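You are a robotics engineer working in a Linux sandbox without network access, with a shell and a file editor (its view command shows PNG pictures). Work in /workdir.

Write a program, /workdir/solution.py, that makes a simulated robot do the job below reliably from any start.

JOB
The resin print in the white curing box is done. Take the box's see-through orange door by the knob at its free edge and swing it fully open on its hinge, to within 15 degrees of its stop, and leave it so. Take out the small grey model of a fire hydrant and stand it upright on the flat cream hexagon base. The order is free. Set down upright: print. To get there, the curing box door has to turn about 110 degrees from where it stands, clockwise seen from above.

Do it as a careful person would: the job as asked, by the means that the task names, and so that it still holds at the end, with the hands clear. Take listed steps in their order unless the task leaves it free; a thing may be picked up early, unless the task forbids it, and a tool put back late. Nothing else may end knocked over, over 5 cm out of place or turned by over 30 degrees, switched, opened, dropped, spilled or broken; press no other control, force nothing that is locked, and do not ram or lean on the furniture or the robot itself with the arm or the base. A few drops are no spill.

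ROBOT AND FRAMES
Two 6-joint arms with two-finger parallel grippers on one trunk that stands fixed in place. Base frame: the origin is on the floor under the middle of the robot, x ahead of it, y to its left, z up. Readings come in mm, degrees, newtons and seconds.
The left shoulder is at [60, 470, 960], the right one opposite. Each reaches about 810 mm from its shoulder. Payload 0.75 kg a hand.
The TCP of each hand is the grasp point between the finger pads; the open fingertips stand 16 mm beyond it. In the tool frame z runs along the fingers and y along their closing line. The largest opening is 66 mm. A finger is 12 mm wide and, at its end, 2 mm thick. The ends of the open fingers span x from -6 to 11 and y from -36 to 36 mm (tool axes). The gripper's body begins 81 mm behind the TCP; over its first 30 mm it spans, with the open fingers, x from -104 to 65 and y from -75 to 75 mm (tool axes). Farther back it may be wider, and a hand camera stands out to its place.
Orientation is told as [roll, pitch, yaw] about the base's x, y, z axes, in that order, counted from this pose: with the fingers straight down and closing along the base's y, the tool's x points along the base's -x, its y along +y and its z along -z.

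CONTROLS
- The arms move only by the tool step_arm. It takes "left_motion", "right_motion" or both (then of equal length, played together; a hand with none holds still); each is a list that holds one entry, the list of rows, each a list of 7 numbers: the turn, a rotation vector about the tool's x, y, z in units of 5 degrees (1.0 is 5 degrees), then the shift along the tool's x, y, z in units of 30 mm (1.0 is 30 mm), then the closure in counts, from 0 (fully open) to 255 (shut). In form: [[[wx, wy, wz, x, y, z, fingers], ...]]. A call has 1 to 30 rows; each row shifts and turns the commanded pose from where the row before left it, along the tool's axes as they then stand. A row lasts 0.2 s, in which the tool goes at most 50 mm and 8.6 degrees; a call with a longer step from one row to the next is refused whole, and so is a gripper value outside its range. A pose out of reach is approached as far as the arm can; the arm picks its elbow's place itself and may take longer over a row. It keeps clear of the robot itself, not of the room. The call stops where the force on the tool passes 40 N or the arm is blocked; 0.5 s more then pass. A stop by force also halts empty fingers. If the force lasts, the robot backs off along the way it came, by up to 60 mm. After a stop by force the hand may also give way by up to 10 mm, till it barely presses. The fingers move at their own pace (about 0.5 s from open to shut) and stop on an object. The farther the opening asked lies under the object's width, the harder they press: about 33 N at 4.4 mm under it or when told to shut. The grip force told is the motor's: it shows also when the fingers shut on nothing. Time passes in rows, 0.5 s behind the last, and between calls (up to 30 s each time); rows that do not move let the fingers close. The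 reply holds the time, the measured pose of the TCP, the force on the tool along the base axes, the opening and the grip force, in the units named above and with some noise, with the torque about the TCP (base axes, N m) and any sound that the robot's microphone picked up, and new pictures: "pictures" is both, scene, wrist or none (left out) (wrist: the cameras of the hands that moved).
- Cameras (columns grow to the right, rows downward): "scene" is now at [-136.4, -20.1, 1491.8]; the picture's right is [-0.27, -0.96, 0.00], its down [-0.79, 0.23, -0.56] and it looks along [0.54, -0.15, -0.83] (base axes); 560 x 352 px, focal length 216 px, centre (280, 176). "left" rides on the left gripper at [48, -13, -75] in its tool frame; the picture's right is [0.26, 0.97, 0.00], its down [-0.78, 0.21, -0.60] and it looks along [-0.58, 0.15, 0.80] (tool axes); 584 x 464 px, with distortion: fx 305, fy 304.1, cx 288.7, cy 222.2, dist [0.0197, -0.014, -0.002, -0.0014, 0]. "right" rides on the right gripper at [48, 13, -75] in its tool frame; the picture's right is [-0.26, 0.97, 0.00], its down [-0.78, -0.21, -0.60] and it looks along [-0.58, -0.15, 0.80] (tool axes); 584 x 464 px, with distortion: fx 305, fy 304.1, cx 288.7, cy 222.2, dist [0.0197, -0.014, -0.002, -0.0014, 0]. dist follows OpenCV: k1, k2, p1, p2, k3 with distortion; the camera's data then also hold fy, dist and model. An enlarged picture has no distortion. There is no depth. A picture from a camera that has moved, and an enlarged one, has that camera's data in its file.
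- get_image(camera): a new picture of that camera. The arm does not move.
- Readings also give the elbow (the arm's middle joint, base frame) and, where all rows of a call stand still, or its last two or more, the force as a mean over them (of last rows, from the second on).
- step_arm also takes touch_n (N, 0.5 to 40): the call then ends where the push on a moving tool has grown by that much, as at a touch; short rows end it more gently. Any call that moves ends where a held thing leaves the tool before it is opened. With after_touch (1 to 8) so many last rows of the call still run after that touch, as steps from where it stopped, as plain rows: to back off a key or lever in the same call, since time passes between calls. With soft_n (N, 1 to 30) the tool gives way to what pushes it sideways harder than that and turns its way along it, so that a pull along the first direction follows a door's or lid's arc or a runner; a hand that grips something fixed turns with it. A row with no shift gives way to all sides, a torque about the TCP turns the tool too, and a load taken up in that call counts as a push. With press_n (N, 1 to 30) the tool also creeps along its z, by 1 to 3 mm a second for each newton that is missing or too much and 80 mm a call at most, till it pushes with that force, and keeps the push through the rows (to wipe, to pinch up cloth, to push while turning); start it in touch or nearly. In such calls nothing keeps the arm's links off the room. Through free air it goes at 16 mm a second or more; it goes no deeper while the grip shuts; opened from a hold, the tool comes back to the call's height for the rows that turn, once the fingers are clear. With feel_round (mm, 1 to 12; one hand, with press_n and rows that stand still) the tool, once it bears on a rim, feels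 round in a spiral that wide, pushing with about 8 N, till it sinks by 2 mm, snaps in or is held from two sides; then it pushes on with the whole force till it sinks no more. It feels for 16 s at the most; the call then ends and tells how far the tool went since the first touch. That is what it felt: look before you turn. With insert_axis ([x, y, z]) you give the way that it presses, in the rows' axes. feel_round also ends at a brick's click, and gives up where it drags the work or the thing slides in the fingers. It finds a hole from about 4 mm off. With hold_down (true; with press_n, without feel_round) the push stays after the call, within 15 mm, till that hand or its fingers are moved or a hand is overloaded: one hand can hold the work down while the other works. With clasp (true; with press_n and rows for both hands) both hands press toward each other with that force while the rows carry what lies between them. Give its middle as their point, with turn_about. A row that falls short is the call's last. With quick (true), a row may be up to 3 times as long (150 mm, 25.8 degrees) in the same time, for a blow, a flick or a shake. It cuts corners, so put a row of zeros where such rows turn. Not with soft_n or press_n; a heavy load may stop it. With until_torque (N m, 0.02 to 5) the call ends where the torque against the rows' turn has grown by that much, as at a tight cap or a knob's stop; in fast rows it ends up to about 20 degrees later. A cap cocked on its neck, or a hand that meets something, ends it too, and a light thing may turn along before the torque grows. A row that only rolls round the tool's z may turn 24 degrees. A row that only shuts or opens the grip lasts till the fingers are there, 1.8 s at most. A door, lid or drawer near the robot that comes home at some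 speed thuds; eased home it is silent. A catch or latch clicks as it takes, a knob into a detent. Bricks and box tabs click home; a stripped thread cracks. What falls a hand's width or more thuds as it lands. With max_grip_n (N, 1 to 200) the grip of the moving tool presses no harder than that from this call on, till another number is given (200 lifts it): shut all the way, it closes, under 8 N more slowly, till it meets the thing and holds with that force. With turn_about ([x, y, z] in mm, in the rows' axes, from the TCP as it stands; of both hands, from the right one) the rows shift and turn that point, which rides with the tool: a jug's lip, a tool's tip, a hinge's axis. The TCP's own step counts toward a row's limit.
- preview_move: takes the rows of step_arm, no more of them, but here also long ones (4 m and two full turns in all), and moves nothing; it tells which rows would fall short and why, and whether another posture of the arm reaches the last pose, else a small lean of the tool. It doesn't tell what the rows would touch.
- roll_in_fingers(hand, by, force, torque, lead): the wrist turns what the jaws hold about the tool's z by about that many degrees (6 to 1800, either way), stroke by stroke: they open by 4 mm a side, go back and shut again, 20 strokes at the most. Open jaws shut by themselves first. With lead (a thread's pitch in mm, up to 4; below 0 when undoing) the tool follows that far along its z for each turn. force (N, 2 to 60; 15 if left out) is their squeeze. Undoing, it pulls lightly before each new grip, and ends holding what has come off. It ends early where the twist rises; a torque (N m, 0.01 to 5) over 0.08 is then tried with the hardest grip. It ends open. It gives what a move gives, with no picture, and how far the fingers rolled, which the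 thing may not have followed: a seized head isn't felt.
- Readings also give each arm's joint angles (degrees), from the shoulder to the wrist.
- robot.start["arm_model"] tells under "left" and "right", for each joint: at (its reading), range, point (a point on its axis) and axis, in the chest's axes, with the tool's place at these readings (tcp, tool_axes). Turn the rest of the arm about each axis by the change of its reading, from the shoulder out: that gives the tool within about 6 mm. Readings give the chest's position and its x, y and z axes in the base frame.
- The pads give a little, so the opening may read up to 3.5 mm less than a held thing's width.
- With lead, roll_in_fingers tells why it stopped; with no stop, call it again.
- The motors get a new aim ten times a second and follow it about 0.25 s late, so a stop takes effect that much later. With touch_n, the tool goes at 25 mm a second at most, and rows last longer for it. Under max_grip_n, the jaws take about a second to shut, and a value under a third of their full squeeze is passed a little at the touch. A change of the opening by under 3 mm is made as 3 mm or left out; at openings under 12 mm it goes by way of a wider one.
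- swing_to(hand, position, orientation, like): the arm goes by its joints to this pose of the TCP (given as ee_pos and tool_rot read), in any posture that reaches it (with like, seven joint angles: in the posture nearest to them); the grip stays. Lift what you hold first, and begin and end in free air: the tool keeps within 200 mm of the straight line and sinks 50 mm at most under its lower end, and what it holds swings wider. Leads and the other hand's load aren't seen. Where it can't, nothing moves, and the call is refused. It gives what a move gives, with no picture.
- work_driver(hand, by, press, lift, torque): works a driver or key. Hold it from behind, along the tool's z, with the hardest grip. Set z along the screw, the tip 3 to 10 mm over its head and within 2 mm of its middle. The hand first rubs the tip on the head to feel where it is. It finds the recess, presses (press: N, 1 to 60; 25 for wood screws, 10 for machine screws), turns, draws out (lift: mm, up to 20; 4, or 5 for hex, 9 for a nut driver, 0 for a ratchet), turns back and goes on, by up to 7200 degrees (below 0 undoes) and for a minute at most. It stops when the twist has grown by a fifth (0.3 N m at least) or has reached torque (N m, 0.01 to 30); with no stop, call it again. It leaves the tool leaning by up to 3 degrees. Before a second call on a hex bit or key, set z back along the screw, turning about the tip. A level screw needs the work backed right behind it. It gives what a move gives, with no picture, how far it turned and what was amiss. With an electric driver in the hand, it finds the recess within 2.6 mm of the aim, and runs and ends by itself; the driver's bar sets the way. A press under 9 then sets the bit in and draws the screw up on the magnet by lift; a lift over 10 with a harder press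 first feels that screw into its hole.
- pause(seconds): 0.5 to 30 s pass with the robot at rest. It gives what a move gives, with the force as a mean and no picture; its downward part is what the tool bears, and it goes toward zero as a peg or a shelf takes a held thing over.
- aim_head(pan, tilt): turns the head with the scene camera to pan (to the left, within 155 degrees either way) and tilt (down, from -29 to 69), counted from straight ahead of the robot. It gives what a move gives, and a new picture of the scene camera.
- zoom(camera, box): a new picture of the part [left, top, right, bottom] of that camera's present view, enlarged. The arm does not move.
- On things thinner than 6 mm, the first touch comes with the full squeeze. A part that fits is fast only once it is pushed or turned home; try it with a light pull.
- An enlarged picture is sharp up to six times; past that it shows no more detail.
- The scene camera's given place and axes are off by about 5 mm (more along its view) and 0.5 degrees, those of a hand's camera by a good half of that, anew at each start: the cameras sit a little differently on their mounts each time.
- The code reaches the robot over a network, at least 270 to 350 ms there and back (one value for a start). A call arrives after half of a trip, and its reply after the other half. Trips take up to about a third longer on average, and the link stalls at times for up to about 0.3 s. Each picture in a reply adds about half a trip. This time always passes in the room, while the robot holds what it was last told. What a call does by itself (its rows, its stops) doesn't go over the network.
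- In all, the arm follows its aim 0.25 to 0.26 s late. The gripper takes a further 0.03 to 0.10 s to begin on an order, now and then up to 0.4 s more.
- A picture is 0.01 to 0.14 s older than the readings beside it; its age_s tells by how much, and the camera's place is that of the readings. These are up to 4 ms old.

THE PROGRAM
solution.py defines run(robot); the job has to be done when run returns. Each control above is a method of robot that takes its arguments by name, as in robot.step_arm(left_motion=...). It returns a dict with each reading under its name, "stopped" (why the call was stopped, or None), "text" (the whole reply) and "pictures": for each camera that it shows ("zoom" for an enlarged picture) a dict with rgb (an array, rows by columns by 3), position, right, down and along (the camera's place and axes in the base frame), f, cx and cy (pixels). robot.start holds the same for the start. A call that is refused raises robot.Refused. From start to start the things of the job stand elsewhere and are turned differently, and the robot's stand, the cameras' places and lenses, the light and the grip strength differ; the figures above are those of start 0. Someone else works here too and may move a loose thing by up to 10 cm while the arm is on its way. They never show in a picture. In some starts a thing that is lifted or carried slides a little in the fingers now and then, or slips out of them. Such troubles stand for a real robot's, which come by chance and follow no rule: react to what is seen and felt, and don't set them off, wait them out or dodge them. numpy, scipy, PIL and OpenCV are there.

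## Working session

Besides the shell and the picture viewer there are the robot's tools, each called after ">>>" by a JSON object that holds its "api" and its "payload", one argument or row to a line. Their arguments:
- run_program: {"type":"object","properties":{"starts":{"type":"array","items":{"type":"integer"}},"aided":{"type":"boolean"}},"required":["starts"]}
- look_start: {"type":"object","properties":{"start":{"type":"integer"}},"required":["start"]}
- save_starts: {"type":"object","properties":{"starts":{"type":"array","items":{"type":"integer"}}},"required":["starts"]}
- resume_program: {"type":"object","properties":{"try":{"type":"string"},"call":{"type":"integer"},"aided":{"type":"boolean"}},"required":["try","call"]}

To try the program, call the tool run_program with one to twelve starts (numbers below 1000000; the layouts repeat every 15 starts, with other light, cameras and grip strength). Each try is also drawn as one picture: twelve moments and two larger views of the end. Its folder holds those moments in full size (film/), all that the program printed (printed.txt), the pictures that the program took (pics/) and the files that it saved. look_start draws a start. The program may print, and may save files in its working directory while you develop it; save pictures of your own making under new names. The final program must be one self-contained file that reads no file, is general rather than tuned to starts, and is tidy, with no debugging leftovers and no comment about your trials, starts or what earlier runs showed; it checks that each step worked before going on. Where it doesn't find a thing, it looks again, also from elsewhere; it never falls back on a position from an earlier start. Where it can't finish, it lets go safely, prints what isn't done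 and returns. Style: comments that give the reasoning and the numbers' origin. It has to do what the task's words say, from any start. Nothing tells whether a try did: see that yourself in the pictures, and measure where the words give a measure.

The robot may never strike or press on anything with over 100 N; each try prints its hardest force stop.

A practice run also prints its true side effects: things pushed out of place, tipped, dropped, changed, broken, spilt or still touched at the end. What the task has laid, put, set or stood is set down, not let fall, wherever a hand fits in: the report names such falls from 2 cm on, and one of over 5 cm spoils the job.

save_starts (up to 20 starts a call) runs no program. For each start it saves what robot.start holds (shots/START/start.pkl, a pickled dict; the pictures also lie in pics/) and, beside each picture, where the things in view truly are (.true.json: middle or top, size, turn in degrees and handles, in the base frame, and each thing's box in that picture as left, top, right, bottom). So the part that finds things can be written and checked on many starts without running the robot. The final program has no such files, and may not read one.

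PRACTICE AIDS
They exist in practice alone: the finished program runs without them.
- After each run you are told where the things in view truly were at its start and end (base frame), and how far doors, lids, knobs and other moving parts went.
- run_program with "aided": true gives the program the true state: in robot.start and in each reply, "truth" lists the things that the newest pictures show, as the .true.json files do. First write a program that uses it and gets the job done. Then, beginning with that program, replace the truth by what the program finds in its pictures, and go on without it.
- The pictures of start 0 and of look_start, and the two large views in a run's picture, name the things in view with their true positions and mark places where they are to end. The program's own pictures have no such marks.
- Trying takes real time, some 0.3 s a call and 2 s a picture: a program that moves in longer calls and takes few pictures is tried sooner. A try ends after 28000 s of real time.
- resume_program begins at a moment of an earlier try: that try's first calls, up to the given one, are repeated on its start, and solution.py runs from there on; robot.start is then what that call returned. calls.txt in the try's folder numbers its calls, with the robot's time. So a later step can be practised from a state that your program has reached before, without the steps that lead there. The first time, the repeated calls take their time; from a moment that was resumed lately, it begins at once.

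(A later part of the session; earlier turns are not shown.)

```bash
cd /workdir && cat src/d_plan*
```

```text
# ---------------------------------------------------------------------------------------------
# Planning the door's swing.
# ---------------------------------------------------------------------------------------------
KNOB_STANDOFF = 70.0  # the open fingers come down this far from the knob, and leave so too
Swing = namedtuple("Swing", "side tilt twist goal joints")


def knob_grip(box, angle, tilt, twist):
    """The tool on the knob's head. Its fingers lean by tilt from the knob's axis, and twist turns
    that lean round the axis, so the pads always lie flat on the head's rim."""
    return door_pose(box, angle).times(Pose(KNOB, turn(X, twist) @ hand_axes(0, tilt)))


def plan_swing(box, start, goal):
    """The hand and grip with the most room to take the door from start to goal, or None."""
    angles = np.linspace(start, goal, int(abs(goal - start) / 6) + 2)
    options = []
    for side, tilt, twist in itertools.product(SHOULDER, (30, 40, 50), range(-90, 91, 15)):
        arc = [knob_grip(box, angle, tilt, twist) for angle in angles]
        way = [arc[0].backed(KNOB_STANDOFF)] + arc + [arc[-1].backed(KNOB_STANDOFF)]
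        for q in postures(side, way[0]):
            path = joint_path(side, way, q)
            options.append((joint_room(path), Swing(side, tilt, twist, goal, q), path))
    best, best_room = None, 0.0
    for room, swing, path in sorted(options, key=lambda option: -option[0]):
        if room <= best_room:
            break
        # Holding the knob, the hand keeps its distance from the door; elsewhere it needs room
        # for the 2 cm that it may be off.
        held = min(clearance(swing.side, [q], obstacles(box, angle)[:3], False)
                   for q, angle in zip(path[1:], angles))
        free = min(clearance(swing.side, [q] + way_up(swing.side, q), obstacles(box, angle))
                   for q, angle in ((path[0], start), (path[-1], goal)))
        room = min(room, held - 12, free - 25)
        if room > best_room:
            best, best_room = swing, room
    return best



# ---------------------------------------------------------------------------------------------
# Planning the print's way. The hand goes in with its camera on top: the other way up it is too
# tall for the chamber. Headings count from the box's x.
# ---------------------------------------------------------------------------------------------
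TAKER = "right"  # the door swings to the left, so the way in is from the right
LIFT = 9.0  # the print's foot goes out this high over the turntable
CARRY = 24.0  # and travels this high over the base's top
SETTING_TILT = 41.0  # at this tilt the mount under the hand stays 2 cm over the table
OUTSIDE = -150.0  # with the TCP at this x of the box, fingers and print are clear of its front
Reach = namedtuple("Reach", "heading tilt short")  # the TCP stays so far short of the print's axis


def print_grip(foot, reach):
    """The tool on the print, whose foot has this pose and the box's axes."""
    return foot.times(Pose(GRIP.at, hand_axes(reach.heading, reach.tilt, 180))).backed(reach.short)


def way_out(box, grip):
    """Stations from the grip to outside: a little up, as the roof may be near; back till the
    fingers would be clear of the standing print; then out, with the hand's wide rail midway
    between the left wall and the catch."""
    inward, left, up = box.axes.T
    near = grip.shifted(LIFT * up - 30 * np.cross(up, grip.axes[:, 1]))
    middle = near.shifted(-25 * inward + (4 - box.to_local(near.backed(84).at)[1]) * left)
    outside = middle.shifted(min(OUTSIDE - box.to_local(middle.at)[0], -10) * inward)
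    return [grip, grip.shifted(4 * up), near, middle, outside]


def through(stations, step):
    return stations[:1] + [pose for a, b in zip(stations, stations[1:]) for pose in line(a, b, step)]


def plan_peek(box, angle):
    """Joints for a look at the whole turntable from under the roof's edge, 10 cm outside."""
    poses = [box.times(Pose(np.array([-205.0, -10, 225]), hand_axes(heading, 28, 180)))
             for heading in (0, 8, -8, 16, -16)]
    return max((q for pose in poses for q in postures(TAKER, pose)), key=lambda q: min(
        joint_room([q]), clearance(TAKER, [q] + way_up(TAKER, q), obstacles(box, angle)) - 25, 15))


def plan_reach(box, angle, foot):
    """The grip with the most room on the way to it, and the joints outside; None if too tight."""
    things = obstacles(box, angle)
    options = []
    for reach in itertools.starmap(Reach, itertools.product(range(-40, 41, 5), range(21, 46, 3), (0, 5, 9))):
        # Room beyond 12 mm is worth little; then a full, square grip counts, and a tilt at which
        # the print can be set down level.
        merit = -abs(reach.heading) / 20 - reach.short / 4 - max(SETTING_TILT - reach.tilt, 0) / 4
        room = min(distance(print_grip(foot, reach).to_world(HAND_POINTS), things), 12)
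        if room > 0:
            options.append((room + merit, merit, reach))
    best, best_score = None, -np.inf
    for bound, merit, reach in sorted(options, reverse=True):
        if bound <= best_score:
            break
        poses = through(way_out(box, print_grip(foot, reach)), 15)[::-1]
        path = max((joint_path(TAKER, poses, q) for q in postures(TAKER, poses[0])), key=joint_room)
        cramp = max(5 - joint_room(path), 0)
        if joint_room(path) > PINCH and bound - cramp > best_score:
            room = min(clearance(TAKER, path, things), 12)
            if room > 0 and room + merit - cramp > best_score:
                best, best_score = (reach, path[0]), room + merit - cramp
    return best


def within_reach(pose):
    """The pose, drawn level towards the shoulder till that joint is a degree inside its range.
    Beyond, the robot would change the command without telling."""
    inward = (SHOULDER[TAKER] - pose.at) * [1, 1, 0]
    for by in range(30):
        nearer = pose.shifted(inward * by / length(inward))
        _, shoulder, elbow = postures(TAKER, nearer)[0][:3]
        if shoulder < 68.5 and elbow > 28:
            break
    return nearer


def setting_pose(base, held, heading):
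    """The tool when the print, which has the pose held in it, stands in the middle of the base."""
    tool = held.inverse()
    tilt = np.degrees(np.arcsin(-tool.axes[2, 2]))
    lean = max(SETTING_TILT - tilt, 0)
    axes = base.axes @ turn(Z, heading) @ turn(Y, lean) @ turn(Z, -bearing(tool.axes[:, 2]))
    rim = PRINT_RADIUS * np.sin(np.radians(lean))  # a leaning print lands on its foot's rim
    return Pose(base.to_world((BASE_HEIGHT + rim) * Z), axes).times(tool)


def hover_pose(base, held, heading):
    """Short of the base, so that the print does not hide it from the hand's camera."""
    return setting_pose(base, held, heading).shifted(CARRY * Z - 110 * turn(Z, heading) @ X)


def plan_carry(box, angle, base, held, q):
    """(heading, joints along the way) from q to the hover pose, or None. The print sinks to
    carrying height first and stays there, so that a slip would not make it fall far."""
    start = forward(TAKER, q)[0]
    things = obstacles(box, angle)[1:]  # the height over the table is given by the base
    sink = (base.at[2] + BASE_HEIGHT + CARRY - start.to_world(held.at)[2]) * Z
    best, best_score = None, -np.inf
    for heading, wide in itertools.product(range(-40, 101, 5), (0, 40)):
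        hover, end = hover_pose(base, held, heading), setting_pose(base, held, heading)
        away, swing = -wide * box.axes[:, 0], wrap(bearing(start.axes[:, 2]) - heading)
        low = Pose(start.at + sink + away, turn(Z, swing) @ hover.axes)
        way = joint_path(TAKER, through([start, low, hover.shifted(away), hover], 20)[1:], q)
        rest = joint_path(TAKER, through([hover, end.shifted(CARRY * Z), end, end.backed(60)], 40), way[-1])
        room, cost = min(joint_room(way + rest), 15), wide / 25 + abs(swing) / 50
        if room > PINCH and room - cost > best_score:
            feet = np.array([forward(TAKER, joints)[0].to_world(held.at) for joints in way])
            room = min(room, clearance(TAKER, way[2::2] + rest, things) - 12, distance(feet, things) - 35)
            if room > PINCH and room - cost > best_score:
                best, best_score = (heading, way), room - cost
    return best
```

```bash
cd /workdir && cat src/g_arm* src/dev*
```

```text
# ---------------------------------------------------------------------------------------------
# Moving.
# ---------------------------------------------------------------------------------------------
STRETCHED = 48  # an elbow angle; the arm is straight at 11


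def usual_lag(q):
    """Reading less command of each joint after rising (row 0) and after falling (row 1). The
    shoulder's friction and sag grow with the arm's reach; all were measured in free moves."""
    reach = length((forward("right", q)[1] - SHOULDER["right"])[:2])
    return np.array([[-0.2, 0.0015 * reach - 0.9, -0.15, -0.25, -0.1, -0.25],
                     [0.2, 0.0065 * reach - 0.8, 0.8, 0.25, 0.4, 0.25]])


def unhurried(path):
    """The path without its first joints, in steps that the arm can take: 10 degrees of the
    forearm's roll, and on a stretched arm, where friction reads as 30 N or more and speed adds
    to it, 1.5 degrees of the elbow."""
    for a, b in zip(path, path[1:]):
        elbow = abs(b[2] - a[2]) / 1.5 if min(a[2], b[2]) < STRETCHED else 0
        yield from np.linspace(a, b, int(max(elbow, abs(b[3] - a[3]) / 10)) + 2)[1:]


class Arm:
    """One arm. Friction leaves each joint behind its command, on the side that it came from, by
    up to 3 degrees (3 cm at the tool). That lag is added to the commands and learnt further from
    every free move, which brings the reading to within about 3 mm."""

    def __init__(self, robot, side):
        self.robot, self.side, self.reply = robot, side, robot.start
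        self.command = self.tool
        self.closure = 0
        self.extra_lag = np.zeros((2, 6))

    def reading(self, name):
        return np.array(self.reply[f"{self.side}_{name}"], float)

    @property
    def tool(self):
        axes = Rotation.from_euler("xyz", self.reading("tool_rot"), degrees=True).as_matrix()
        return Pose(self.reading("ee_pos"), axes @ FINGERS_DOWN)

    @property
    def joints(self):
        told = np.delete(self.reading("joint angles"), 2) * JOINT_SIGNS[self.side]
        return joint_path(self.side, [self.tool], told)[0]

    @property
    def lag(self):
        lag = self.joints - joint_path(self.side, [self.command], self.joints)[0]
        limit = np.array([1.5, 4, 3, 0.7, 0.7, 0.7])
        return np.clip(lag, -limit, limit)

    def play(self, rows):
        self.reply = self.robot.step_arm(**{f"{self.side}_motion": [np.array(rows, float).tolist()]})

    def follow(self, path, row=25.0, free=True, trust=1.0, resumptions=3):
        """Go through these joints in rows of at most so many mm. Free: it touches nothing.
        Trust is the share of a change in lag that is allowed for."""
        q, first_lag, recent = self.joints, self.lag, np.zeros(6)
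        commands, aims, lag = [self.command], [q], first_lag
        for goal in unhurried([q, *path]):
            # A joint that is to move by under 0.2 degrees gets only a part of its lag.
            share = np.minimum(np.abs(goal - q) / 0.2, 1)
            expected = usual_lag(goal) + self.extra_lag
            lag = lag + share * (trust * np.where(goal > q, *expected) + (1 - trust) * first_lag - lag)
            commands += line(commands[-1], forward(self.side, goal - lag)[0], row)
            aims += [goal] * (len(commands) - len(aims))
            recent, q = 0.7 * recent + goal - q, goal
        rows = [[*(turn_of(a.axes.T @ b.axes) / 5), *(a.to_local(b.at) / 30), self.closure]
                for a, b in zip(commands, commands[1:] + commands[-1:])]
        for first in range(0, len(rows), 30):
            self.play(rows[first:first + 30])
            self.command = commands[min(first + 30, len(commands) - 1)]
            reached = np.argmin(length((np.array(aims) - self.joints) * [1, 1, 1, 0.1, 1, 0.1]))
            if self.reply["stopped"]:
                # After a stop the motors just bear the arm's weight where it is.
                self.command = forward(self.side, self.joints - expected.mean(0))[0]
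                # Drawing in a stretched arm, friction alone can trip the force stop.
                if resumptions and self.joints[2] < min(STRETCHED, q[2]):
                    return self.follow(aims[reached:], row, free, trust, resumptions - 1)
                raise Trouble(f"the {self.side} arm {self.reply['stopped']}")
            if "out of reach" in self.reply["text"]:  # such a row ends the call
                self.command = commands[reached]
                if length(forward(self.side, q)[0].at - self.tool.at) > 10:
                    raise Trouble(f"the {self.side} arm fell short")
                return
        if free and trust == 1 and q[2] > STRETCHED:
            self.extra_lag += 0.5 * (self.lag - expected) * [recent > 0.4, recent < -0.4]

    def move(self, *stations, step=12.0, **options):
        """Straight lines through the stations, at step mm a row."""
        poses = [self.tool]
        for station in stations:
            poses += line(poses[-1], station, step)
        self.follow(joint_path(self.side, poses[1:], self.joints), **options)

    def settle(self, pose, within=3.0):
        """A move that is made once more if it ends too far off."""
        self.move(pose, step=8.0)
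        if length(self.tool.at - pose.at) > within:
            self.move(pose, step=8.0)

    def creep_up(self, pose):
        """A small rise, which the shoulder's lag could make threefold: approached from below."""
        for _ in range(6):
            self.move(pose, trust=0.55)
            if self.tool.at[2] > pose.at[2] - 2:
                return

    def grip(self, closure):
        self.closure = closure
        self.play([[0, 0, 0, 0, 0, 0, closure]] * 2)
        return float(self.reading("opening"))

    def park(self, things=()):
        """Clear of the things, then up, then home."""
        if np.abs(self.joints - parked(self.side, self.joints)).max() < 3:
            return
        path = way_clear(self.side, self.joints, things)
        high = raised(self.side, path[-1])
        self.follow(path + joint_line(path[-1], high) + joint_line(high, parked(self.side, high), 4), row=44)

    def set_out(self, q, things):
        """From the parked posture to q, the way that it would leave. The wrist is set first, far
        from everything, because swing_to takes a way of its own."""
        path = way_clear(self.side, q, things)[::-1]
        home, high = parked(self.side, path[0]), raised(self.side, path[0])
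        pose = forward(self.side, home)[0]
        angles = Rotation.from_matrix(pose.axes @ FINGERS_DOWN).as_euler("xyz", degrees=True)
        self.reply = self.robot.swing_to(
            hand=self.side, position=pose.at.tolist(), orientation=angles.tolist(),
            like=np.insert(home * JOINT_SIGNS[self.side], 2, 0).tolist())
        self.command = pose
        if np.abs(self.joints - home).max() > 15:
            raise Trouble(f"the {self.side} arm did not take the planned posture")
        self.follow(joint_line(home, high, 4) + joint_line(high, path[0]) + path[1:] + [q], row=44)

    def go(self, q, things):
        """To q the short way if that is free, else by way of the parked posture."""
        path = joint_line(self.joints, q)
        if joint_room(path) > -3 and clearance(self.side, path[::2], things) > 20:
            self.follow(path, row=30)
        else:
            self.park(things)
            self.set_out(q, things)

# ======================= development only =======================
import pickle, traceback, sys, time
np.set_printoptions(precision=1, suppress=True, linewidth=200)
LOG=[]; TRUTH={}; LAST={}; Q=[]; NC=[0]
def P(*a): OUT.write(' '.join(map(str,a))+'\n'); OUT.flush()
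OUT=open('dev.txt','w')
class Rec:
    def __init__(s,robot):
        s._r=robot; s.start=robot.start; s.Refused=robot.Refused; s._note(robot.start)
    def _note(s,r):
        for o in r.get('truth',[]) or []:
            old=TRUTH.get(o['name']); TRUTH[o['name']]=o
            if 'curing box' in TRUTH and o['name'] in ('curing box','bare hexagon base') or 'hydrant' in o['name']:
                if old is None or length(np.subtract(old['centre'],o['centre']))>3 or old.get('tilt')!=o.get('tilt'):
                    b=TRUTH.get('curing box'); loc=b and Pose(np.array([*b['centre'][:2],760.]),turn(Z,b['yaw'])).to_local(o['centre'])
                    P('   TRUE',o['name'][:12],o['centre'],loc,'tilt',o.get('tilt'),'yaw',o.get('yaw'))
    def __getattr__(s,name):
        f=getattr(s._r,name)
        def g(**kw):
            r=f(**kw); s._note(r); NC[0]+=1
            if name=='zoom':
                LOG.append(dict(tag=sys._getframe(2).f_code.co_name,n=NC[0],cam=kw['camera'],pic=dict(r['pictures']['zoom']),truth=dict(TRUTH),now=r.get('truth'),arms=dict(LAST),calls=[]))
            elif 'time_s' in r: LAST.update({k:v for k,v in r.items() if k not in('pictures','truth','text')})
            if r.get('stopped'): P('   STOPPED',name,r['stopped'])
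            for l in r['text'].splitlines():
                if name in('step_arm','swing_to','pause') and ('reach' in l or not l.startswith(('left','right','time_s','chest','head','stop'))): P('   TEXT',l[:200])
            return r
        return g
_follow=Arm.follow
def follow(self,path,**kw):
    try: _follow(self,path,**kw)
    finally:
        g=forward(self.side,path[-1])[0]
        P(f"  {self.side[0]} #{NC[0]} t={self.reply['time_s']}",self.tool.at,'err',self.tool.at-g.at,turn_of(self.tool.axes@g.axes.T),'F',np.round(self.reading('wrist_force')).astype(int),'q',np.round(self.joints).astype(int),'op',self.reading('opening'))
Arm.follow=follow
_best_of=best_of
def best_of(fits,least):
    fits=list(fits); Q[:]=sorted([round(float(f.quality),2) for f in fits])[::-1][:3]; return _best_of(fits,least)
def plain(x): return ('pose',x.at,x.axes) if isinstance(x,Pose) else x
def traced(name):
    f=globals()[name]
    def g(view,*a):
        r=f(view,*a); LOG[-1]['calls'].append((name,[plain(x) for x in a],plain(r),list(Q)))
        g0=a[0]
        if not isinstance(r,Pose): d=r
        elif isinstance(g0,Pose): d=f"{r.at} moved {r.at-g0.at} {turn_of(r.axes@g0.axes.T)}"
        else: d=f"{r.at} moved {r.at-g0} up {np.degrees(r.axes[:2,2])}"
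        P(f'[{len(LOG)-1}]',name,Q,d); return r
    globals()[name]=g
for n in [n for n in list(globals()) if n.startswith(('find_','refind_'))]: traced(n)
def shown(name):
    f=globals()[name]
    def g(*a):
        t=time.process_time(); r=f(*a); P(name,str(r[0] if name=='plan_carry' and r else r)[:150],round(time.process_time()-t,1)); return r
    globals()[name]=g
for n in [n for n in list(globals()) if n.startswith('plan_') and n!='plan_peek']: shown(n)
_run=run
_print=print
def print(*a): P('PRINT',*a); _print(*a)
def run(robot):
    try: _run(Rec(robot))
    finally: pickle.dump(LOG,open('log.pkl','wb'))
```

```bash
cd /workdir && cat src/h_job*
```

```text
# ---------------------------------------------------------------------------------------------
# The job.
# ---------------------------------------------------------------------------------------------
TABLE = 760.0  # a work table's usual height; the box's size in the picture then tells the true one
DOOR_AIM = DOOR_STOP - 4  # short of the stop, against which the hand would drag the loose box
DOOR_ENOUGH = DOOR_STOP - 11  # the job allows 15 degrees, and the measure is good to about 3
OFF_CENTRE = 17.0  # up to this, all of the print's foot is on the hexagon


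class Job:
    def __init__(self, robot):
        self.robot = robot
        self.arms = {side: Arm(robot, side) for side in SHOULDER}
        self.taker = self.arms[TAKER]
        self.lenses = {name: View.of(picture) for name, picture in robot.start["pictures"].items()}
        self.mounts = {side: arm.tool.inverse().times(self.lenses[side].camera)
                       for side, arm in self.arms.items()}
        self.box = self.base = None  # as the head sees them
        self.chamber = None  # the box as the taking hand last saw it
        self.way_back = []  # stations in the box's frame, while that hand is inside
        self.angle = 0.0  # of the door
        self.held = None  # the print's pose in the tool's frame
        self.standing = False

    def work(self):
        """Look at how things stand and do what is missing; True if nothing was."""
        self.clear_hands()
        self.survey()
        self.open_door()
        self.find_base()
        if self.check_standing():
            return True
        self.take_print()
        self.set_down()
        return False

    def clear_hands(self):
        """From any state: put down what is held, let go, back off and park."""
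        if self.held and self.taker.reading("opening") > 15:
            self.put_aside()
        self.held = None
        for arm in self.arms.values():
            if arm.closure:
                arm.grip(0)
                if not self.way_back:
                    arm.move(arm.tool.backed(KNOB_STANDOFF))
        self.leave_box()
        for arm in self.arms.values():
            arm.park(obstacles(self.box, self.angle) if self.box else ())

    # --- Looking ---

    def look(self, camera, point, half_height):
        """An enlarged picture round a point. It is sharper and better exposed than a plain one."""
        lens = self.lenses[camera]
        if camera in self.arms:
            lens.camera = self.arms[camera].tool.times(self.mounts[camera])
        half = lens.size * min(half_height / max(lens.pixel_size(point), 1e-3) / lens.size[1], 0.5)
        middle = np.clip(lens.project(point), half, lens.size - half)
        window = np.round(np.r_[middle - half, middle + half]).astype(int).tolist()
        return View.of(self.robot.zoom(camera=camera, box=window)["pictures"]["zoom"])

    def sweep(self):
        """Wide views of the table, each with its middle: straight ahead first, then to the sides."""
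        for pan in (0, -30, 30, -60, 60):
            self.lenses["scene"] = View.of(self.robot.aim_head(pan=pan, tilt=44)["pictures"]["scene"])
            middle = turn(Z, pan) @ [570, -80, self.box.at[2] if self.box else TABLE]
            yield self.look("scene", middle + 70 * Z, 330), middle

    def survey(self):
        """The box and its door. Where the door's edges do not show, the angle stays as it was:
        0 from the orange face by which the box is found, later as the hand has felt it."""
        self.box = self.box or next(filter(None, (find_box(*seen, 300) for seen in self.sweep())), None)
        if self.box is None:
            raise Trouble("the curing box is not to be seen")
        for half_height, reach in ((230, 30), (300, 120)):
            view = self.look("scene", self.box.to_world([-100, 20, 130]), half_height)
            self.box = refind_box(view, self.box, reach) or self.box
            angle = find_door(view, self.box)
            if angle is not None:
                self.angle = max(angle, 0.0)
                return

    def find_base(self):
        for view, middle in self.sweep():
            rough = find_base(view, middle, 380, 5, 0)
            if rough:
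                self.base = find_base(self.look("scene", rough.at, 90), rough.at, 30, 5, 0) or rough
                return
        raise Trouble("the hexagon base is not to be seen")

    def check_standing(self):
        top = self.base.shifted(BASE_HEIGHT * Z)
        foot = find_print(self.look("scene", top.at + 20 * Z, 90), top, 20)
        self.standing = bool(foot) and length(top.to_local(foot.at)[:2]) < OFF_CENTRE
        return self.standing

    # --- The door ---

    def open_door(self):
        """No one grip suits the whole arc, so the knob is taken anew about halfway."""
        for _ in range(4):
            if self.angle >= DOOR_ENOUGH:
                return
            goals = (52, 40, 30) if self.angle < 20 else (DOOR_AIM, DOOR_AIM - 4, self.angle + 25)
            swing = next(filter(None, (plan_swing(self.box, self.angle, min(goal, DOOR_AIM))
                                       for goal in goals)), None)
            if swing is None:
                raise Trouble("no hand reaches the knob")
            arm = self.arms[swing.side]
            arm.set_out(swing.joints, obstacles(self.box, self.angle))
            self.take_knob(arm, swing)
            self.swing_door(arm, swing)
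            self.clear_hands()
            self.survey()
        if self.angle < DOOR_ENOUGH:
            raise Trouble("the door does not open")

    def take_knob(self, arm, swing):
        grip = knob_grip(self.box, self.angle, swing.tilt, swing.twist)
        knob = Pose(grip.at, door_pose(self.box, self.angle).axes)
        for back in (25, 0, 0, 0):
            knob = (find_knob(self.look(arm.side, knob.at, 55), knob, 40)
                    or find_knob(self.look(arm.side, knob.at, 90), knob, 70))
            if knob is None:
                raise Trouble("the hand does not see the knob")
            if length(knob.at - arm.tool.at) < 4:
                break
            arm.move(Pose(knob.at, grip.axes).backed(back))
        if not 14 < arm.grip(255) < 25:  # the head is 22 mm wide, and the pads give by 3.5
            raise Trouble("the fingers missed the knob")

    def swing_door(self, arm, swing):
        """Along the arc in short parts. Each starts from where the door has drawn the soft arm,
        so no strain builds up that could shift the box."""
        def grip(angle):
            return knob_grip(self.box, angle, swing.tilt, swing.twist)

        misreading = arm.tool.at - grip(self.angle).at
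        for _ in range(8):
            knob = self.box.to_local(arm.tool.at - misreading) - HINGE
            self.angle = wrap(bearing(KNOB) - bearing(knob))
            left = swing.goal - self.angle
            if left < 3:
                break
            off = arm.tool.at - grip(self.angle).at
            part = np.linspace(0, left / np.ceil(left / 20), 7)[1:]
            arc = [grip(self.angle + more).shifted(off) for more in part]
            arm.follow(joint_path(arm.side, arc, arm.joints), free=False)
            if arm.reading("opening") < 8:
                raise Trouble("the knob slipped out")

    # --- Taking the print ---

    def take_print(self):
        """Ends with the print in the fingers, outside the box."""
        arm, self.chamber = self.taker, self.box
        for _ in range(4):
            arm.go(plan_peek(self.chamber, self.angle), obstacles(self.chamber, self.angle))
            view = self.look(TAKER, self.chamber.to_world([-10, 0, PLATE + 15]), 110)
            box = find_chamber(view, self.chamber, 25, 5)
            foot = box and find_print(view, Pose(box.to_world(PLATE * Z), box.axes), 65)
            if foot is None:
                raise Trouble("the print is not to be seen in the box")
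            self.chamber = box
            plan = plan_reach(box, self.angle, foot)
            if plan is None:
                raise Trouble("the hand does not fit in where the print stands")
            reach, outside = plan
            arm.go(outside, obstacles(box, self.angle))
            if self.reach_in(box.to_local(foot.at), reach):
                return self.bring_out()
            print("The print is not where it stood; backing out to look again.")
            self.leave_box()
        raise Trouble("the print could not be taken")

    def reach_in(self, planned, reach):
        """In by short steps with a look after each, and grip; False if the print has moved."""
        arm, spot = self.taker, planned
        stations = way_out(ORIGIN, print_grip(Pose(planned, np.eye(3)), reach))
        steps = through(stations[:1:-1], 45)[1:] + [stations[0]] * 2
        self.way_back = stations[2:]
        for step in [None] + steps:
            if step:
                arm.settle(within_reach(self.chamber.times(step.shifted(spot - planned))))
            view = self.look(TAKER, self.chamber.to_world(spot + [-15, 0, 10]), 80)
            box = self.chamber = find_chamber(view, self.chamber, 8, 2) or self.chamber
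            foot = find_print(view, Pose(box.to_world(spot), box.axes), 0)
            if foot:
                spot = box.to_local(foot.at)
            if length(spot - planned) > 8 or not foot and view.shows(box.to_world(spot + 45 * Z)):
                return False
        if length(box.to_world(spot + GRIP.at) - arm.tool.at) > 14:  # the fingertips reach 16
            raise Trouble("the fingers do not get to the print")
        self.grip_print(Pose(box.to_world(spot), box.axes))
        return True

    def grip_print(self, foot):
        if not 20 < self.taker.grip(255) < 46:  # 24 mm across the barrel, 44 across the nozzles
            raise Trouble("the fingers missed the print")
        self.held = self.taker.tool.inverse().times(foot)
        self.check_hold()

    def bring_out(self):
        stations = way_out(self.chamber, self.taker.tool)
        self.taker.creep_up(stations[1])
        self.taker.move(*stations[2:], step=8.0)
        self.way_back = []
        self.check_hold()

    def leave_box(self):
        if self.way_back:
            depth = self.chamber.to_local(self.taker.tool.at)[0]
            stations = [pose for pose in self.way_back[:-1] if pose.at[0] < depth] + self.way_back[-1:]
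            self.taker.move(*map(self.chamber.times, stations), step=8.0)
            self.way_back = []

    def check_hold(self):
        """The print may have slid in the fingers; its place in them is measured anew."""
        arm = self.taker
        if arm.reading("opening") < 15:
            raise Trouble("the print has slipped out")
        guess = arm.tool.times(self.held)
        seen = find_held(self.look(TAKER, guess.to_world(35 * Z), 42), guess, arm.tool.axes[:, 1])
        if seen:
            self.held = arm.tool.inverse().times(seen)

    # --- Setting it down ---

    def set_down(self):
        arm = self.taker
        misreading = self.chamber.to_world(PLATE * Z) - self.box.to_world(PLATE * Z)
        base = Pose(self.base.at + misreading, np.eye(3))
        for doubted in (False, False, True, True):
            plan = plan_carry(self.chamber, self.angle, base, self.held, arm.joints)
            if plan is None:
                raise Trouble("the hand does not reach the base")
            heading, way = plan
            held = self.held
            arm.follow(way, row=20)
            self.check_hold()
            seen = find_base(self.look(TAKER, base.at, 130), base.at, 130, 20, 3)
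            if seen is None:
                self.find_base()
                base = Pose(self.base.at + misreading, np.eye(3))
                continue
            moved, base = length(seen.at - base.at), squared(seen)
            if moved > 35 or length(self.held.at - held.at) > 8:
                continue
            arm.move(setting_pose(base, self.held, heading).shifted(CARRY * Z))
            arm.settle(setting_pose(base, self.held, heading).shifted(12 * Z))
            self.check_hold()
            find_base_edge(self.look(TAKER, base.to_world(BASE_HEIGHT * Z), 70), seen)
            self.release(setting_pose(base, self.held, heading))
            return
        raise Trouble("the hand does not find the base")

    def release(self, end):
        """Down to end and on in short steps till the hand stays behind; let go and back off."""
        arm = self.taker
        for depth in (2, 5, 8, 11, 14):
            arm.move(end.shifted(-depth * Z), step=4.0, free=False)
            if arm.tool.at[2] - end.at[2] + depth > 2:
                break
        arm.grip(0)
        self.held = None
        if not self.way_back:
            arm.move(arm.tool.backed(60), step=8.0)

    def put_aside(self):
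        pass


def squared(base):
    """The same plane with x ahead: which corner of the hexagon points where is of no matter."""
    return Pose(base.at, base.axes @ turn(Z, -bearing(base.axes[:, 0])))


def run(robot):
    job = Job(robot)
    for _ in range(3):
        try:
            if job.work():
                print("The door is open, and the print stands on the base.")
                return
        except (Trouble, robot.Refused) as trouble:
            print(f"Trouble: {trouble}.")
            job.look(TAKER, job.taker.tool.at, 1000)
            job.look("scene", job.taker.tool.at, 200)
```

```bash
cd /workdir && cat src/e_vis* src/f_find*
```

```text
# ---------------------------------------------------------------------------------------------
# Seeing. A shape is a list of layers, a layer a list of convex parts, a part an array of points.
# Each layer adds the outline of its parts taken together.
# ---------------------------------------------------------------------------------------------
def lathe(profile, corners=32):
    """A part turned about z from (radius, height) pairs."""
    a = np.arange(corners) * 2 * np.pi / corners
    return np.concatenate([np.c_[r * np.cos(a), r * np.sin(a), np.full(corners, z)]
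                           for r, z in profile])


def cuboid(*block):
    return np.array(list(itertools.product(*np.reshape(block, (3, 2)))), float)


# The box's outline: of its lid, with the walls, and with the foot. Its edges are rounded.
BOX_TOP = cuboid(-99, 99, -99, 99, BOX_HEIGHT - 1, BOX_HEIGHT - 1)
BOX_SHAPE = [[cuboid(-99, 99, -99, 99, low, BOX_HEIGHT - 1)] for low in (CEILING + 1, FLOOR, 6)]
# The knob's frame has the door's axes and stands in the middle of its head.
KNOB_PARTS = [lathe(profile) @ turn(Y, -90).T for profile in (
    [(9.5, -5), (11, -3.5), (11, 3.5), (9.5, 5)], [(5, -18), (5, -3)])]
DOOR_SHAPE = [[cuboid(*DOOR_BLOCKS[0])], [part + KNOB for part in KNOB_PARTS]]
BASE_TOP = lathe([(BASE_RADIUS - 1, BASE_HEIGHT)], 6)
BASE_SHAPE = [[BASE_TOP], [np.r_[lathe([(BASE_RADIUS, 0), (BASE_RADIUS, BASE_HEIGHT - 1)], 6), BASE_TOP]]]
# The chamber's frame has the box's axes and stands in the middle of the turntable's top.
CHAMBER_SHAPE = [[lathe([(PLATE_RADIUS, 0)], 64)],
                 [cuboid(-98, 92, -92, 92, FLOOR - PLATE, FLOOR - PLATE)]]
PRINT_PARTS = [lathe(profile) for profile in PRINT_PROFILES]
PRINT_SHAPE = [PRINT_PARTS, PRINT_PARTS[2:]]
# Between the fingers it is seen nearly from above, where nut and dome tell most of its lean.
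# This shape's frame stands where the fingers hold it.
HELD_SHAPE = [[GRIP.to_local(part) for part in layer]
              for layer in PRINT_SHAPE + [PRINT_PARTS[3:], PRINT_PARTS[4:], [lathe([(3, 57)])]]]

Fit = namedtuple("Fit", "pose quality")  # quality: the share of the outline that lies on edges


class View:
    """A picture without distortion, with its camera."""

    def __init__(self, rgb, camera, f, centre):
        self.rgb, self.camera, self.f, self.centre = rgb, camera, f, centre
        self.size = np.array(self.rgb.shape[1::-1])
        # The root evens out edges in shade and in light; blurring takes out the grain.
        self.tone = np.sqrt(cv2.GaussianBlur(self.rgb / np.float32(255), (0, 0), 1.2) + 0.01)
        gx, gy = (cv2.Sobel(self.tone, cv2.CV_32F, *order) / 8 for order in ((1, 0), (0, 1)))
        self.xx, self.xy, self.yy = (gx * gx).sum(2), (gx * gy).sum(2), (gy * gy).sum(2)

    @classmethod
    def of(cls, picture):
        axes = np.array([picture[k] for k in ("right", "down", "along")], float).T
        return cls(picture["rgb"], Pose(np.array(picture["position"], float), axes),
                   picture["f"], np.array([picture["cx"], picture["cy"]]))

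    def project(self, points):
        p = self.camera.to_local(points)
        return self.centre + self.f * p[..., :2] / np.maximum(p[..., 2:], 1.0)

    def shows(self, points):
        pixels = self.project(points)
        return ((pixels > 0) & (pixels < self.size)).all(-1)

    def pixel_size(self, point):
        return self.camera.to_local(point)[2] / self.f

    @staticmethod
    def sample(image, pixels):
        return map_coordinates(image, [pixels[..., 1] - 0.5, pixels[..., 0] - 0.5], order=1)

    def colour(self, points):
        """The median colour at these points."""
        pixels = self.project(points)
        return np.array([np.median(self.sample(self.rgb[..., c].astype(float), pixels))
                         for c in range(3)])

    def plan(self, middle, half_width, pixel):
        """The level plane through middle, as a camera far above would see it."""
        n, far = int(2 * half_width / pixel), 1e6
        row, column = (np.mgrid[:n, :n] + 0.5 - n / 2) * pixel
        source = self.project(middle + column[..., None] * X - row[..., None] * Y) - 0.5
        rgb = cv2.remap(self.rgb, source.astype(np.float32), None, cv2.INTER_LINEAR)
        return View(rgb, Pose(middle + far * Z, turn(X, 180)), far / pixel, np.full(2, n / 2))

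    def on_plane(self, point, plane):
        """Where the line of sight through a point meets the xy plane of a frame."""
        eye, seen = plane.to_local([self.camera.at, point])
        return plane.to_world(eye + (seen - eye) * eye[2] / (eye[2] - seen[2]))

    def nearer_and_farther(self, pose, distances):
        sight = pose.at - self.camera.at
        return [pose.shifted(sight * by / length(sight)) for by in distances]

    def outline(self, shape, pose, spacing=3.0):
        """Points of the outline in the shape's frame, and their normals in the picture."""
        points, normals = [], []
        for layer in shape:
            flat = [self.project(pose.to_world(part)).astype(np.float32) for part in layer]
            hulls = [cv2.convexHull(corners, returnPoints=False)[:, 0] for corners in flat]
            for k, (part, hull) in enumerate(zip(layer, hulls)):
                ahead = np.roll(hull, -1)
                sides = (flat[k][ahead] - flat[k][hull]).astype(float)
                ends = np.r_[0, np.cumsum(length(sides))]
                along = np.arange(spacing / 2, ends[-1], spacing)
                i = np.searchsorted(ends, along, "right") - 1
                share = ((along - ends[i]) / length(sides[i]))[:, None]
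                spots = part[hull[i]] * (1 - share) + part[ahead[i]] * share
                pixels = self.project(pose.to_world(spots))
                shown = np.ones(len(spots), bool)
                for other in set(range(len(layer))) - {k}:
                    polygon = flat[other][hulls[other]]
                    shown &= np.array([cv2.pointPolygonTest(polygon, tuple(pixel), False) < 0
                                       for pixel in pixels], bool)
                points.append(spots[shown])
                normals.append((sides[i, ::-1] * (1, -1) / length(sides[i])[:, None])[shown])
        return np.concatenate(points), np.concatenate(normals)

    def search(self, shape, guesses, reach, count, blur=1.5):
        """Slide each guess across the picture by up to reach mm; the poses that match best.
        Only the edges' direction counts, so neither light nor wood grain favours a place."""
        strength = self.xx + self.yy + 0.012 ** 2  # weaker edges than this are mostly grain
        field = cv2.GaussianBlur(np.dstack([self.xx - self.yy, 2 * self.xy]) / strength[..., None],
                                 (0, 0), blur)
        found = []
        for guess in guesses:
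            points, normals = self.outline(shape, guess, 4.0)
            scale = self.pixel_size(guess.at)
            r = int(reach / scale) + 1
            padded = np.pad(field, ((2 * r, 2 * r), (2 * r, 2 * r), (0, 0)))
            score = np.zeros((2 * r + 1, 2 * r + 1), np.float32)
            for (u, v), (a, b) in zip(self.project(guess.to_world(points)).astype(int), normals):
                if -r <= u < self.size[0] + r and -r <= v < self.size[1] + r:
                    window = padded[v + r:v + 3 * r + 1, u + r:u + 3 * r + 1]
                    score += window @ np.float32([a * a - b * b, 2 * a * b]) / len(points)
            rows, columns = np.nonzero((score == cv2.dilate(score, np.ones((15, 15)))) & (score > 0))
            for k in np.argsort(-score[rows, columns])[:count]:
                shift = self.camera.axes @ [columns[k] - r, rows[k] - r, 0] * scale
                found.append((score[rows[k], columns[k]], guess.shifted(shift)))
        return [pose for _, pose in sorted(found, key=lambda item: -item[0])[:count]]

    def nearest_edges(self, pixels, normals, reach):
        """Offsets along the normals to the best edges within reach, and where there is one."""
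        steps = np.arange(-reach - 0.5, reach + 0.6, 0.5)
        spots = pixels[:, None] + normals[:, None] * steps[:, None]
        xx, xy, yy = (self.sample(image, spots) for image in (self.xx, self.xy, self.yy))
        a, b = normals[:, :1], normals[:, 1:]
        across = xx * a * a + 2 * xy * a * b + yy * b * b
        edge = np.sqrt(np.maximum(4 * across - 3 * (xx + yy), 0))  # 0 when 30 degrees askew
        before, here, after = edge[:, :-2], edge[:, 1:-1], edge[:, 2:]
        worth = np.where((here >= before) & (here > after) & (here > 0.005),
                         np.sqrt(np.minimum(here, 0.05)) * np.exp(-(steps[1:-1] / reach) ** 2), 0)
        best = np.arange(len(pixels)), worth.argmax(1)
        peak = (before - after)[best] / np.minimum((before - 2 * here + after)[best], -1e-9)
        return steps[1:-1][best[1]] + 0.25 * np.clip(peak, -1, 1), worth[best] > 0

    def fit(self, shape, guess, spread, reaches=(8, 6, 4, 3, 2, 2)):
        """Draw the outline onto the edges. Spread tells how far the guess may be off: along
        the base's axes and about them, 0 where it is sure."""
        def placed(change):
            return Pose(guess.at + (change * spread)[:3], turn_by((change * spread)[3:]) @ guess.axes)

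        change = np.zeros(6)
        for reach in reaches:
            points, normals = self.outline(shape, placed(change))
            pixels = self.project(placed(change).to_world(points))
            offsets, found = self.nearest_edges(pixels, normals, reach)
            slopes = np.stack([((self.project(placed(change + nudge).to_world(points)) - pixels)
                                * normals).sum(1) * 100 for nudge in np.eye(6) / 100], 1)
            step = np.zeros(6)
            for _ in range(5):  # least squares that let go of points on other things' edges
                weighted = slopes.T * found / (1 + ((offsets - slopes @ step) * 4 / reach) ** 2)
                step = np.linalg.solve(weighted @ slopes + np.eye(6), weighted @ offsets - change)
            change = change + step
        in_view = np.sum(self.shows(placed(change).to_world(points)))
        on_edges = np.sum(found & (np.abs(offsets - slopes @ step) < 1.2))
        return Fit(placed(change), on_edges / max(in_view, len(points) * 0.6))


def best_of(fits, least):
    return max((fit for fit in fits if fit.quality >= least), key=lambda f: f.quality, default=None)



# ---------------------------------------------------------------------------------------------
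# Finding the things. Each finder gives None where it is not sure.
# ---------------------------------------------------------------------------------------------
def orangeness(rgb):
    """Near 1 where the door has taken the blue out of the light, 0 on grey."""
    rgb = np.asarray(rgb, float)
    return np.clip((rgb[..., 0] - rgb[..., 2]) / (rgb[..., 0] + 12), 0, 1)


def find_box(view, middle, reach):
    """The shut box within reach of a point on the table: a square lid with the orange door on
    one of the sides that face the camera."""
    plan = view.plan(middle + BOX_HEIGHT * Z, reach + 150, 3.0)
    guesses = [Pose(middle, turn(Z, yaw)) for yaw in range(0, 90, 5)]
    fit = best_of([view.fit(BOX_SHAPE, guess, np.array([15, 15, 20, 0, 0, 3]))
                   for guess in plan.search([[BOX_TOP]], guesses, reach, 4)], 0.45)
    if fit is None:
        return None
    face = block_points((-104, -104, -80, 80, 80, 210))
    sides = [Pose(fit.pose.at, fit.pose.axes @ turn(Z, yaw)) for yaw in (0, 90, 180, 270)]
    seen = [(view.colour(side.to_world(face)), side) for side in sides
            if side.to_local(view.camera.at)[0] < -BOX_HALF]
    colour, box = min(seen, key=lambda item: item[0][2])  # the door lets the least blue through
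    return box if orangeness(colour) > 0.15 else None


def refind_box(view, box, reach):
    """The box within reach of where it was, whatever its door does."""
    fit = best_of([view.fit(BOX_SHAPE, Pose(view.on_plane(guess.at, box), box.axes), np.array([10, 10, 10, 0, 0, 3]))
                   for guess in view.search(BOX_SHAPE, [box], reach, 3)], 0.45)
    return fit and fit.pose


def find_door(view, box):
    """The door's angle, from the edges of what is orange; others are the box's own."""
    orange = np.repeat(255 * orangeness(view.rgb)[..., None] ** 3, 3, 2).astype(np.uint8)
    view = View(orange, view.camera, view.f, view.centre)
    doors = [door_pose(box, angle) for angle in np.arange(-2, DOOR_STOP + 4)]
    fit = best_of([view.fit(DOOR_SHAPE[:1], door, np.array([1, 1, 1, 0, 0, 2]), (4, 3, 2))
                   for door in view.search(DOOR_SHAPE[:1], doors, 2, 3)], 0.35)
    return fit and -bearing(box.axes.T @ fit.pose.axes[:, 0])


def find_knob(view, knob, reach):
    guesses = view.nearer_and_farther(knob, range(-30, 31, 10))
    fit = best_of([view.fit([KNOB_PARTS], guess, np.array([15, 15, 15, 3, 3, 3]))
                   for guess in view.search([KNOB_PARTS], guesses, reach, 6, 2)], 0.68)
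    return fit and Pose(fit.pose.at, knob.axes)


def find_base(view, middle, reach, doubt, lean):
    """The hexagon within reach of a point on the table. The camera's height over the table is
    known to doubt mm, and its tilt to lean degrees."""
    fits = []
    for rise in np.linspace(-doubt, doubt, 5 if doubt > 0.05 * length(middle - view.camera.at) else 1):
        spot = middle + rise * Z
        plan = view.plan(spot + BASE_HEIGHT * Z, reach + BASE_RADIUS, 1.5)
        guesses = [Pose(spot, turn(Z, yaw)) for yaw in range(0, 60, 6)]
        fits += [view.fit(BASE_SHAPE, guess, np.array([8, 8, doubt, lean, lean, 5]), (12, 8, 6, 4, 3, 2, 2))
                 for guess in plan.search([[BASE_TOP]], guesses, reach, 2)]

    def is_cream(fit):
        red, green, blue = view.colour(fit.pose.to_world(lathe([(30, BASE_HEIGHT)])))
        return green > 90 and 0.6 * red < blue < 1.1 * red

    fit = best_of(filter(is_cream, fits), 0.4)
    return fit and fit.pose


def find_chamber(view, box, doubt, lean):
    """The box as a hand camera sees it, from its turntable and the edges of its floor."""
    chamber = Pose(box.to_world(PLATE * Z), box.axes)
    guesses = view.nearer_and_farther(chamber, np.linspace(-doubt, doubt, 5))
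    spread = np.array([doubt, doubt, doubt, lean, lean, lean]) / 2
    fit = best_of([view.fit(CHAMBER_SHAPE, guess, spread, (20, 16, 12, 8, 6, 4, 3, 2, 2))
                   for guess in view.search(CHAMBER_SHAPE[:1], guesses, 2 * doubt, 3, 3)], 0.25)
    return fit and Pose(fit.pose.to_world(-PLATE * Z), fit.pose.axes)


def find_print(view, ground, reach):
    """The print standing on the xy plane of ground, within reach of its origin."""
    steps = np.arange(-(reach // 20), reach // 20 + 1) * 20.0
    guesses = [Pose(ground.to_world([x, y, 0]), ground.axes)
               for x in steps for y in steps if np.hypot(x, y) <= reach + 10]
    fit = best_of([view.fit(PRINT_SHAPE, Pose(view.on_plane(guess.at, ground), ground.axes),
                            np.array([4, 4, 1, 0.5, 0.5, 0]))
                   for guess in view.search(PRINT_SHAPE, guesses, 16, 4)], 0.4)
    return fit and fit.pose


def find_held(view, foot, closing):
    """The print between the fingers, where it may have slid or swung about their closing line.
    A fit away from the guess has to be clearly better than one at it."""
    def fit(pose):
        return view.fit(HELD_SHAPE, pose, np.full(6, 2.0), (12, 8, 6, 4, 3, 2, 2))

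    guess, others = foot.times(GRIP), []
    same = fit(guess)
    for angle in range(-32, 33, 8) if same.quality < 0.62 else ():
        poses = [Pose(guess.at, turn(closing, angle) @ guess.axes)]
        for reach, distances in ((16, (-4, 0, 4, 8, 12)), (3, (-2, 0, 2))):  # anew, for parallax
            poses = poses and view.search(HELD_SHAPE, view.nearer_and_farther(poses[0], distances), reach, 1, 2.5)
        others += map(fit, poses)
    best = best_of(others, max(same.quality + 0.08, 0.55)) or best_of([same], 0.35)
    return best and best.pose.times(GRIP.inverse())


def find_base_edge(view, base):
    fit = best_of([view.fit(BASE_SHAPE, base, np.array([4, 4, 2, 0, 0, 1]), (16, 12, 8, 6, 4, 3, 2))], 0)
    return fit.pose
```

```bash
cd /workdir && cat t2.py t3.py t9.py lib.py ev.sh b.sh sl.py ed.py; ls runs
```

```text
from lib import *
for k in map(int,sys.argv[1].split(',')):
    box=lbox(k); print('layout',k)
    for p in [(-50,0),(-5,54),(10,36),(18,18),(20,0),(18,-18),(10,-36),(-5,-54),(35,0),(50,0)]:
        t=time.time(); foot=Pose(box.to_world([*p,PLATE]),box.axes); r=plan_reach(box,104,foot)
        if r:
            path=joint_path('right',through(way_out(box,print_grip(foot,r[0])),15)[::-1],r[1])
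            print('  ',p,tuple(r[0]),np.round(path[-1][1:]).astype(int),'jr',round(joint_room(path)),'cl',round(clearance('right',path,obstacles(box,104)),1),round(time.time()-t,1))
        else: print('  ',p,None,round(time.time()-t,1))
from lib import *
H={0:(0,618,-214),1:(1,725,-289),2:(2,512,-172),3:(1,660,-188),4:(4,669,-267),6:(6,506,-349),7:(7,702,-229),8:(0,514,-161),10:(10,624,-184),11:(11,602,-325),12:(1,646,-168),14:(0,693,-337)}
for n,(k,x,y) in H.items():
    box=lbox(k); t=time.time(); qp=plan_peek(box,104); foot=Pose(box.to_world([-50,0,PLATE]),box.axes)
    reach,q=plan_reach(box,104,foot); held=print_grip(foot,reach).inverse().times(foot)
    pth=joint_line(qp,q)
    r=plan_carry(box,104,Pose(np.array([x,y,760.]),np.eye(3)),held,q)
    print(n,np.round(qp).astype(int),tuple(reach),np.round(q).astype(int),round(joint_room(pth)),round(clearance('right',pth,obstacles(box,104))),r and (r[0],np.round(r[1][-1]).astype(int).tolist(),len(r[1]),round(joint_room(r[1]))),round(time.time()-t,1))
from lib import *
box=lbox(7); things=obstacles(box,104)
for p in [(20,0),(18,-18)]:
  for h in (26,32,38):
    foot=Pose(box.to_world([*p,PLATE+h-26]),box.axes); out=[]
    for reach in itertools.starmap(Reach,itertools.product(range(-25,16,5),range(15,34,3),(9,12))):
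        poses=through(way_out(box,print_grip(foot,reach)),15)[::-1]
        path=max((joint_path(TAKER,poses,q) for q in postures(TAKER,poses[0])),key=joint_room)
        if joint_room(path)>-9: out.append((round(joint_room(path),1),round(clearance(TAKER,path,things),1),tuple(reach),np.round(path[-1][1:]).astype(int).tolist(),round(np.abs(np.array(path)[:,4]).min())))
    print(p,h)
    for o in sorted([o for o in out if o[1]>0],reverse=True)[:4]: print('   ',*o)
import sys,pickle,glob,time
from showlog import load,label
from mont import mont
import os
for f in ['a_head.py','b_things.py','c_kin.py','d_plan.py','e_vis.py','f_find.py']:
    if os.path.exists('/workdir/src/'+f): exec(compile(open('/workdir/src/'+f).read(),f,'exec'))
np.set_printoptions(precision=1,suppress=True,linewidth=200)
def canvas(v,s=1,gamma=1):
    im=cv2.resize(v.rgb[:,:,::-1].copy(),None,fx=s,fy=s,interpolation=cv2.INTER_CUBIC)
    return (255*(im/255.)**gamma).astype(np.uint8)
def dots(im,v,P,s=1,col=(0,255,0),r=3):
    for u in np.atleast_2d(v.project(P)):
        if abs(u).max()<5000: cv2.circle(im,(int(round(u[0]*s*4-2)),int(round(u[1]*s*4-2))),r,col,-1,cv2.LINE_AA,2)
    return im
def show(im,v,shape,pose,s=1,col=(0,255,0),sp=5): return dots(im,v,pose.to_world(v.outline(shape,pose,sp/s)[0]),s,col)
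def wire(im,v,pose,b,s=1,col=(0,255,0)):
    C=cuboid(*b)
    for i in range(8):
        for j in range(i):
            if bin(i^j).count('1')==1 and length(C[i]-C[j])>0: dots(im,v,pose.to_world(np.linspace(C[i],C[j],int(length(C[i]-C[j])/2)+2)),s,col,2)
def tbox(e):
    o=e['truth']['curing box']; return Pose(np.array([*o['centre'][:2],760.]),turn(Z,o['yaw']))
def hit(v,pose,u,axis,val):
    o=pose.to_local(v.camera.at); d=pose.axes.T@v.camera.axes@np.r_[(np.array(u)-v.centre)/v.f,1]
    return o+d*(val-o[axis])/d[axis]
_best_of=best_of; Q=[]
def best_of(fits,least):
    fits=list(fits); Q[:]=sorted([round(float(f.quality),2) for f in fits])[::-1]; return _best_of(fits,least)
def err(p,t): return 'NONE' if p is None else f"{p.at-t.at} {turn_of(p.axes@t.axes.T)}"
def tbase(e):
    o=e['truth']['bare hexagon base']; return Pose(np.array([*o['centre'][:2],760.]),turn(Z,o['yaw']))
LAYOUTS={0:(544,49,45),1:(580,14,45),2:(570,0,0),4:(509,84,45),6:(570,-100,0),7:(615,49,45),10:(544,120,45),11:(620,-50,0)}
def lbox(k): x,y,a=LAYOUTS[k]; return Pose(np.array([x,y,760.]),turn(Z,a))
# events of the given runs
for r in "$@"; do echo "== $r"; grep -hE "TRUE|TEXT|STOPPED|PRINT|plan_reach|None" $r/dev.txt | grep -v "find_print.*None" | sed 's/, array.*//' | cut -c1-170; done
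cd /workdir; python build.py a_head b_things c_kin d_plan e_vis f_find g_arm h_job "$@"
from lib import *
# usage: sl.py run idx,idx,.. cols scale
SH=dict(find_chamber=lambda p:(CHAMBER_SHAPE,Pose(p.to_world(PLATE*Z),p.axes)),find_print=lambda p:(PRINT_SHAPE,p),find_held=lambda p:(HELD_SHAPE,p.times(GRIP)),find_base=lambda p:(BASE_SHAPE,p),find_knob=lambda p:([KNOB_PARTS],p),find_box=lambda p:(BOX_SHAPE,p),refind_box=lambda p:(BOX_SHAPE,p),find_lying=lambda p:(PRINT_SHAPE,p))
ims=[]; s=float(sys.argv[3])
for spec in sys.argv[1].split():
  run,idx=spec.split(':'); L=load(run)
  for i in map(int,idx.split(',')):
    e=L[i]; v=View.of(e['pic']); im=canvas(v,s,0.8)
    for name,a,r,q in e['calls']:
        if isinstance(r,tuple) and name in SH: show(im,v,*SH[name](Pose(*r[1:])),s,(0,255,0) if 'print' in name or 'held' in name else (255,200,0),7)
    ims.append(label(im,f"{run[-9:]} {i} "+' '.join(f"{c[0][5:]}{c[3][:1]}" for c in e['calls'])))
mont(ims,'tmp/m.png',int(sys.argv[2]),1)
def sub(f,a,b,n=1):
    f='/workdir/src/'+f+'.py'; s=open(f).read(); assert s.count(a)>=1,(f,a); open(f,'w').write(s.replace(a,b,n))
def between(f,a,b,new):
    f='/workdir/src/'+f+'.py'; s=open(f).read(); i=s.index(a); j=s.index(b,i) if b else len(s); open(f,'w').write(s[:i]+new+s[j:])
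002_start1
003_start0
004_start0
005_start1
005_start2
006_start2
007_start0
007_start2
008_start3
008_start6
009_start0
009_start1
009_start6
012_start6
013_start0
013_start1
013_start2
013_start7
014_start6
015_start7
016_start1
016_start22
016_start7
017_start1
017_start3
017_start4
017_start5
017_start7
017_start8
018_start10
018_start11
018_start12
018_start14
018_start3
018_start4
018_start5
018_start7
018_start8
018_start9
```

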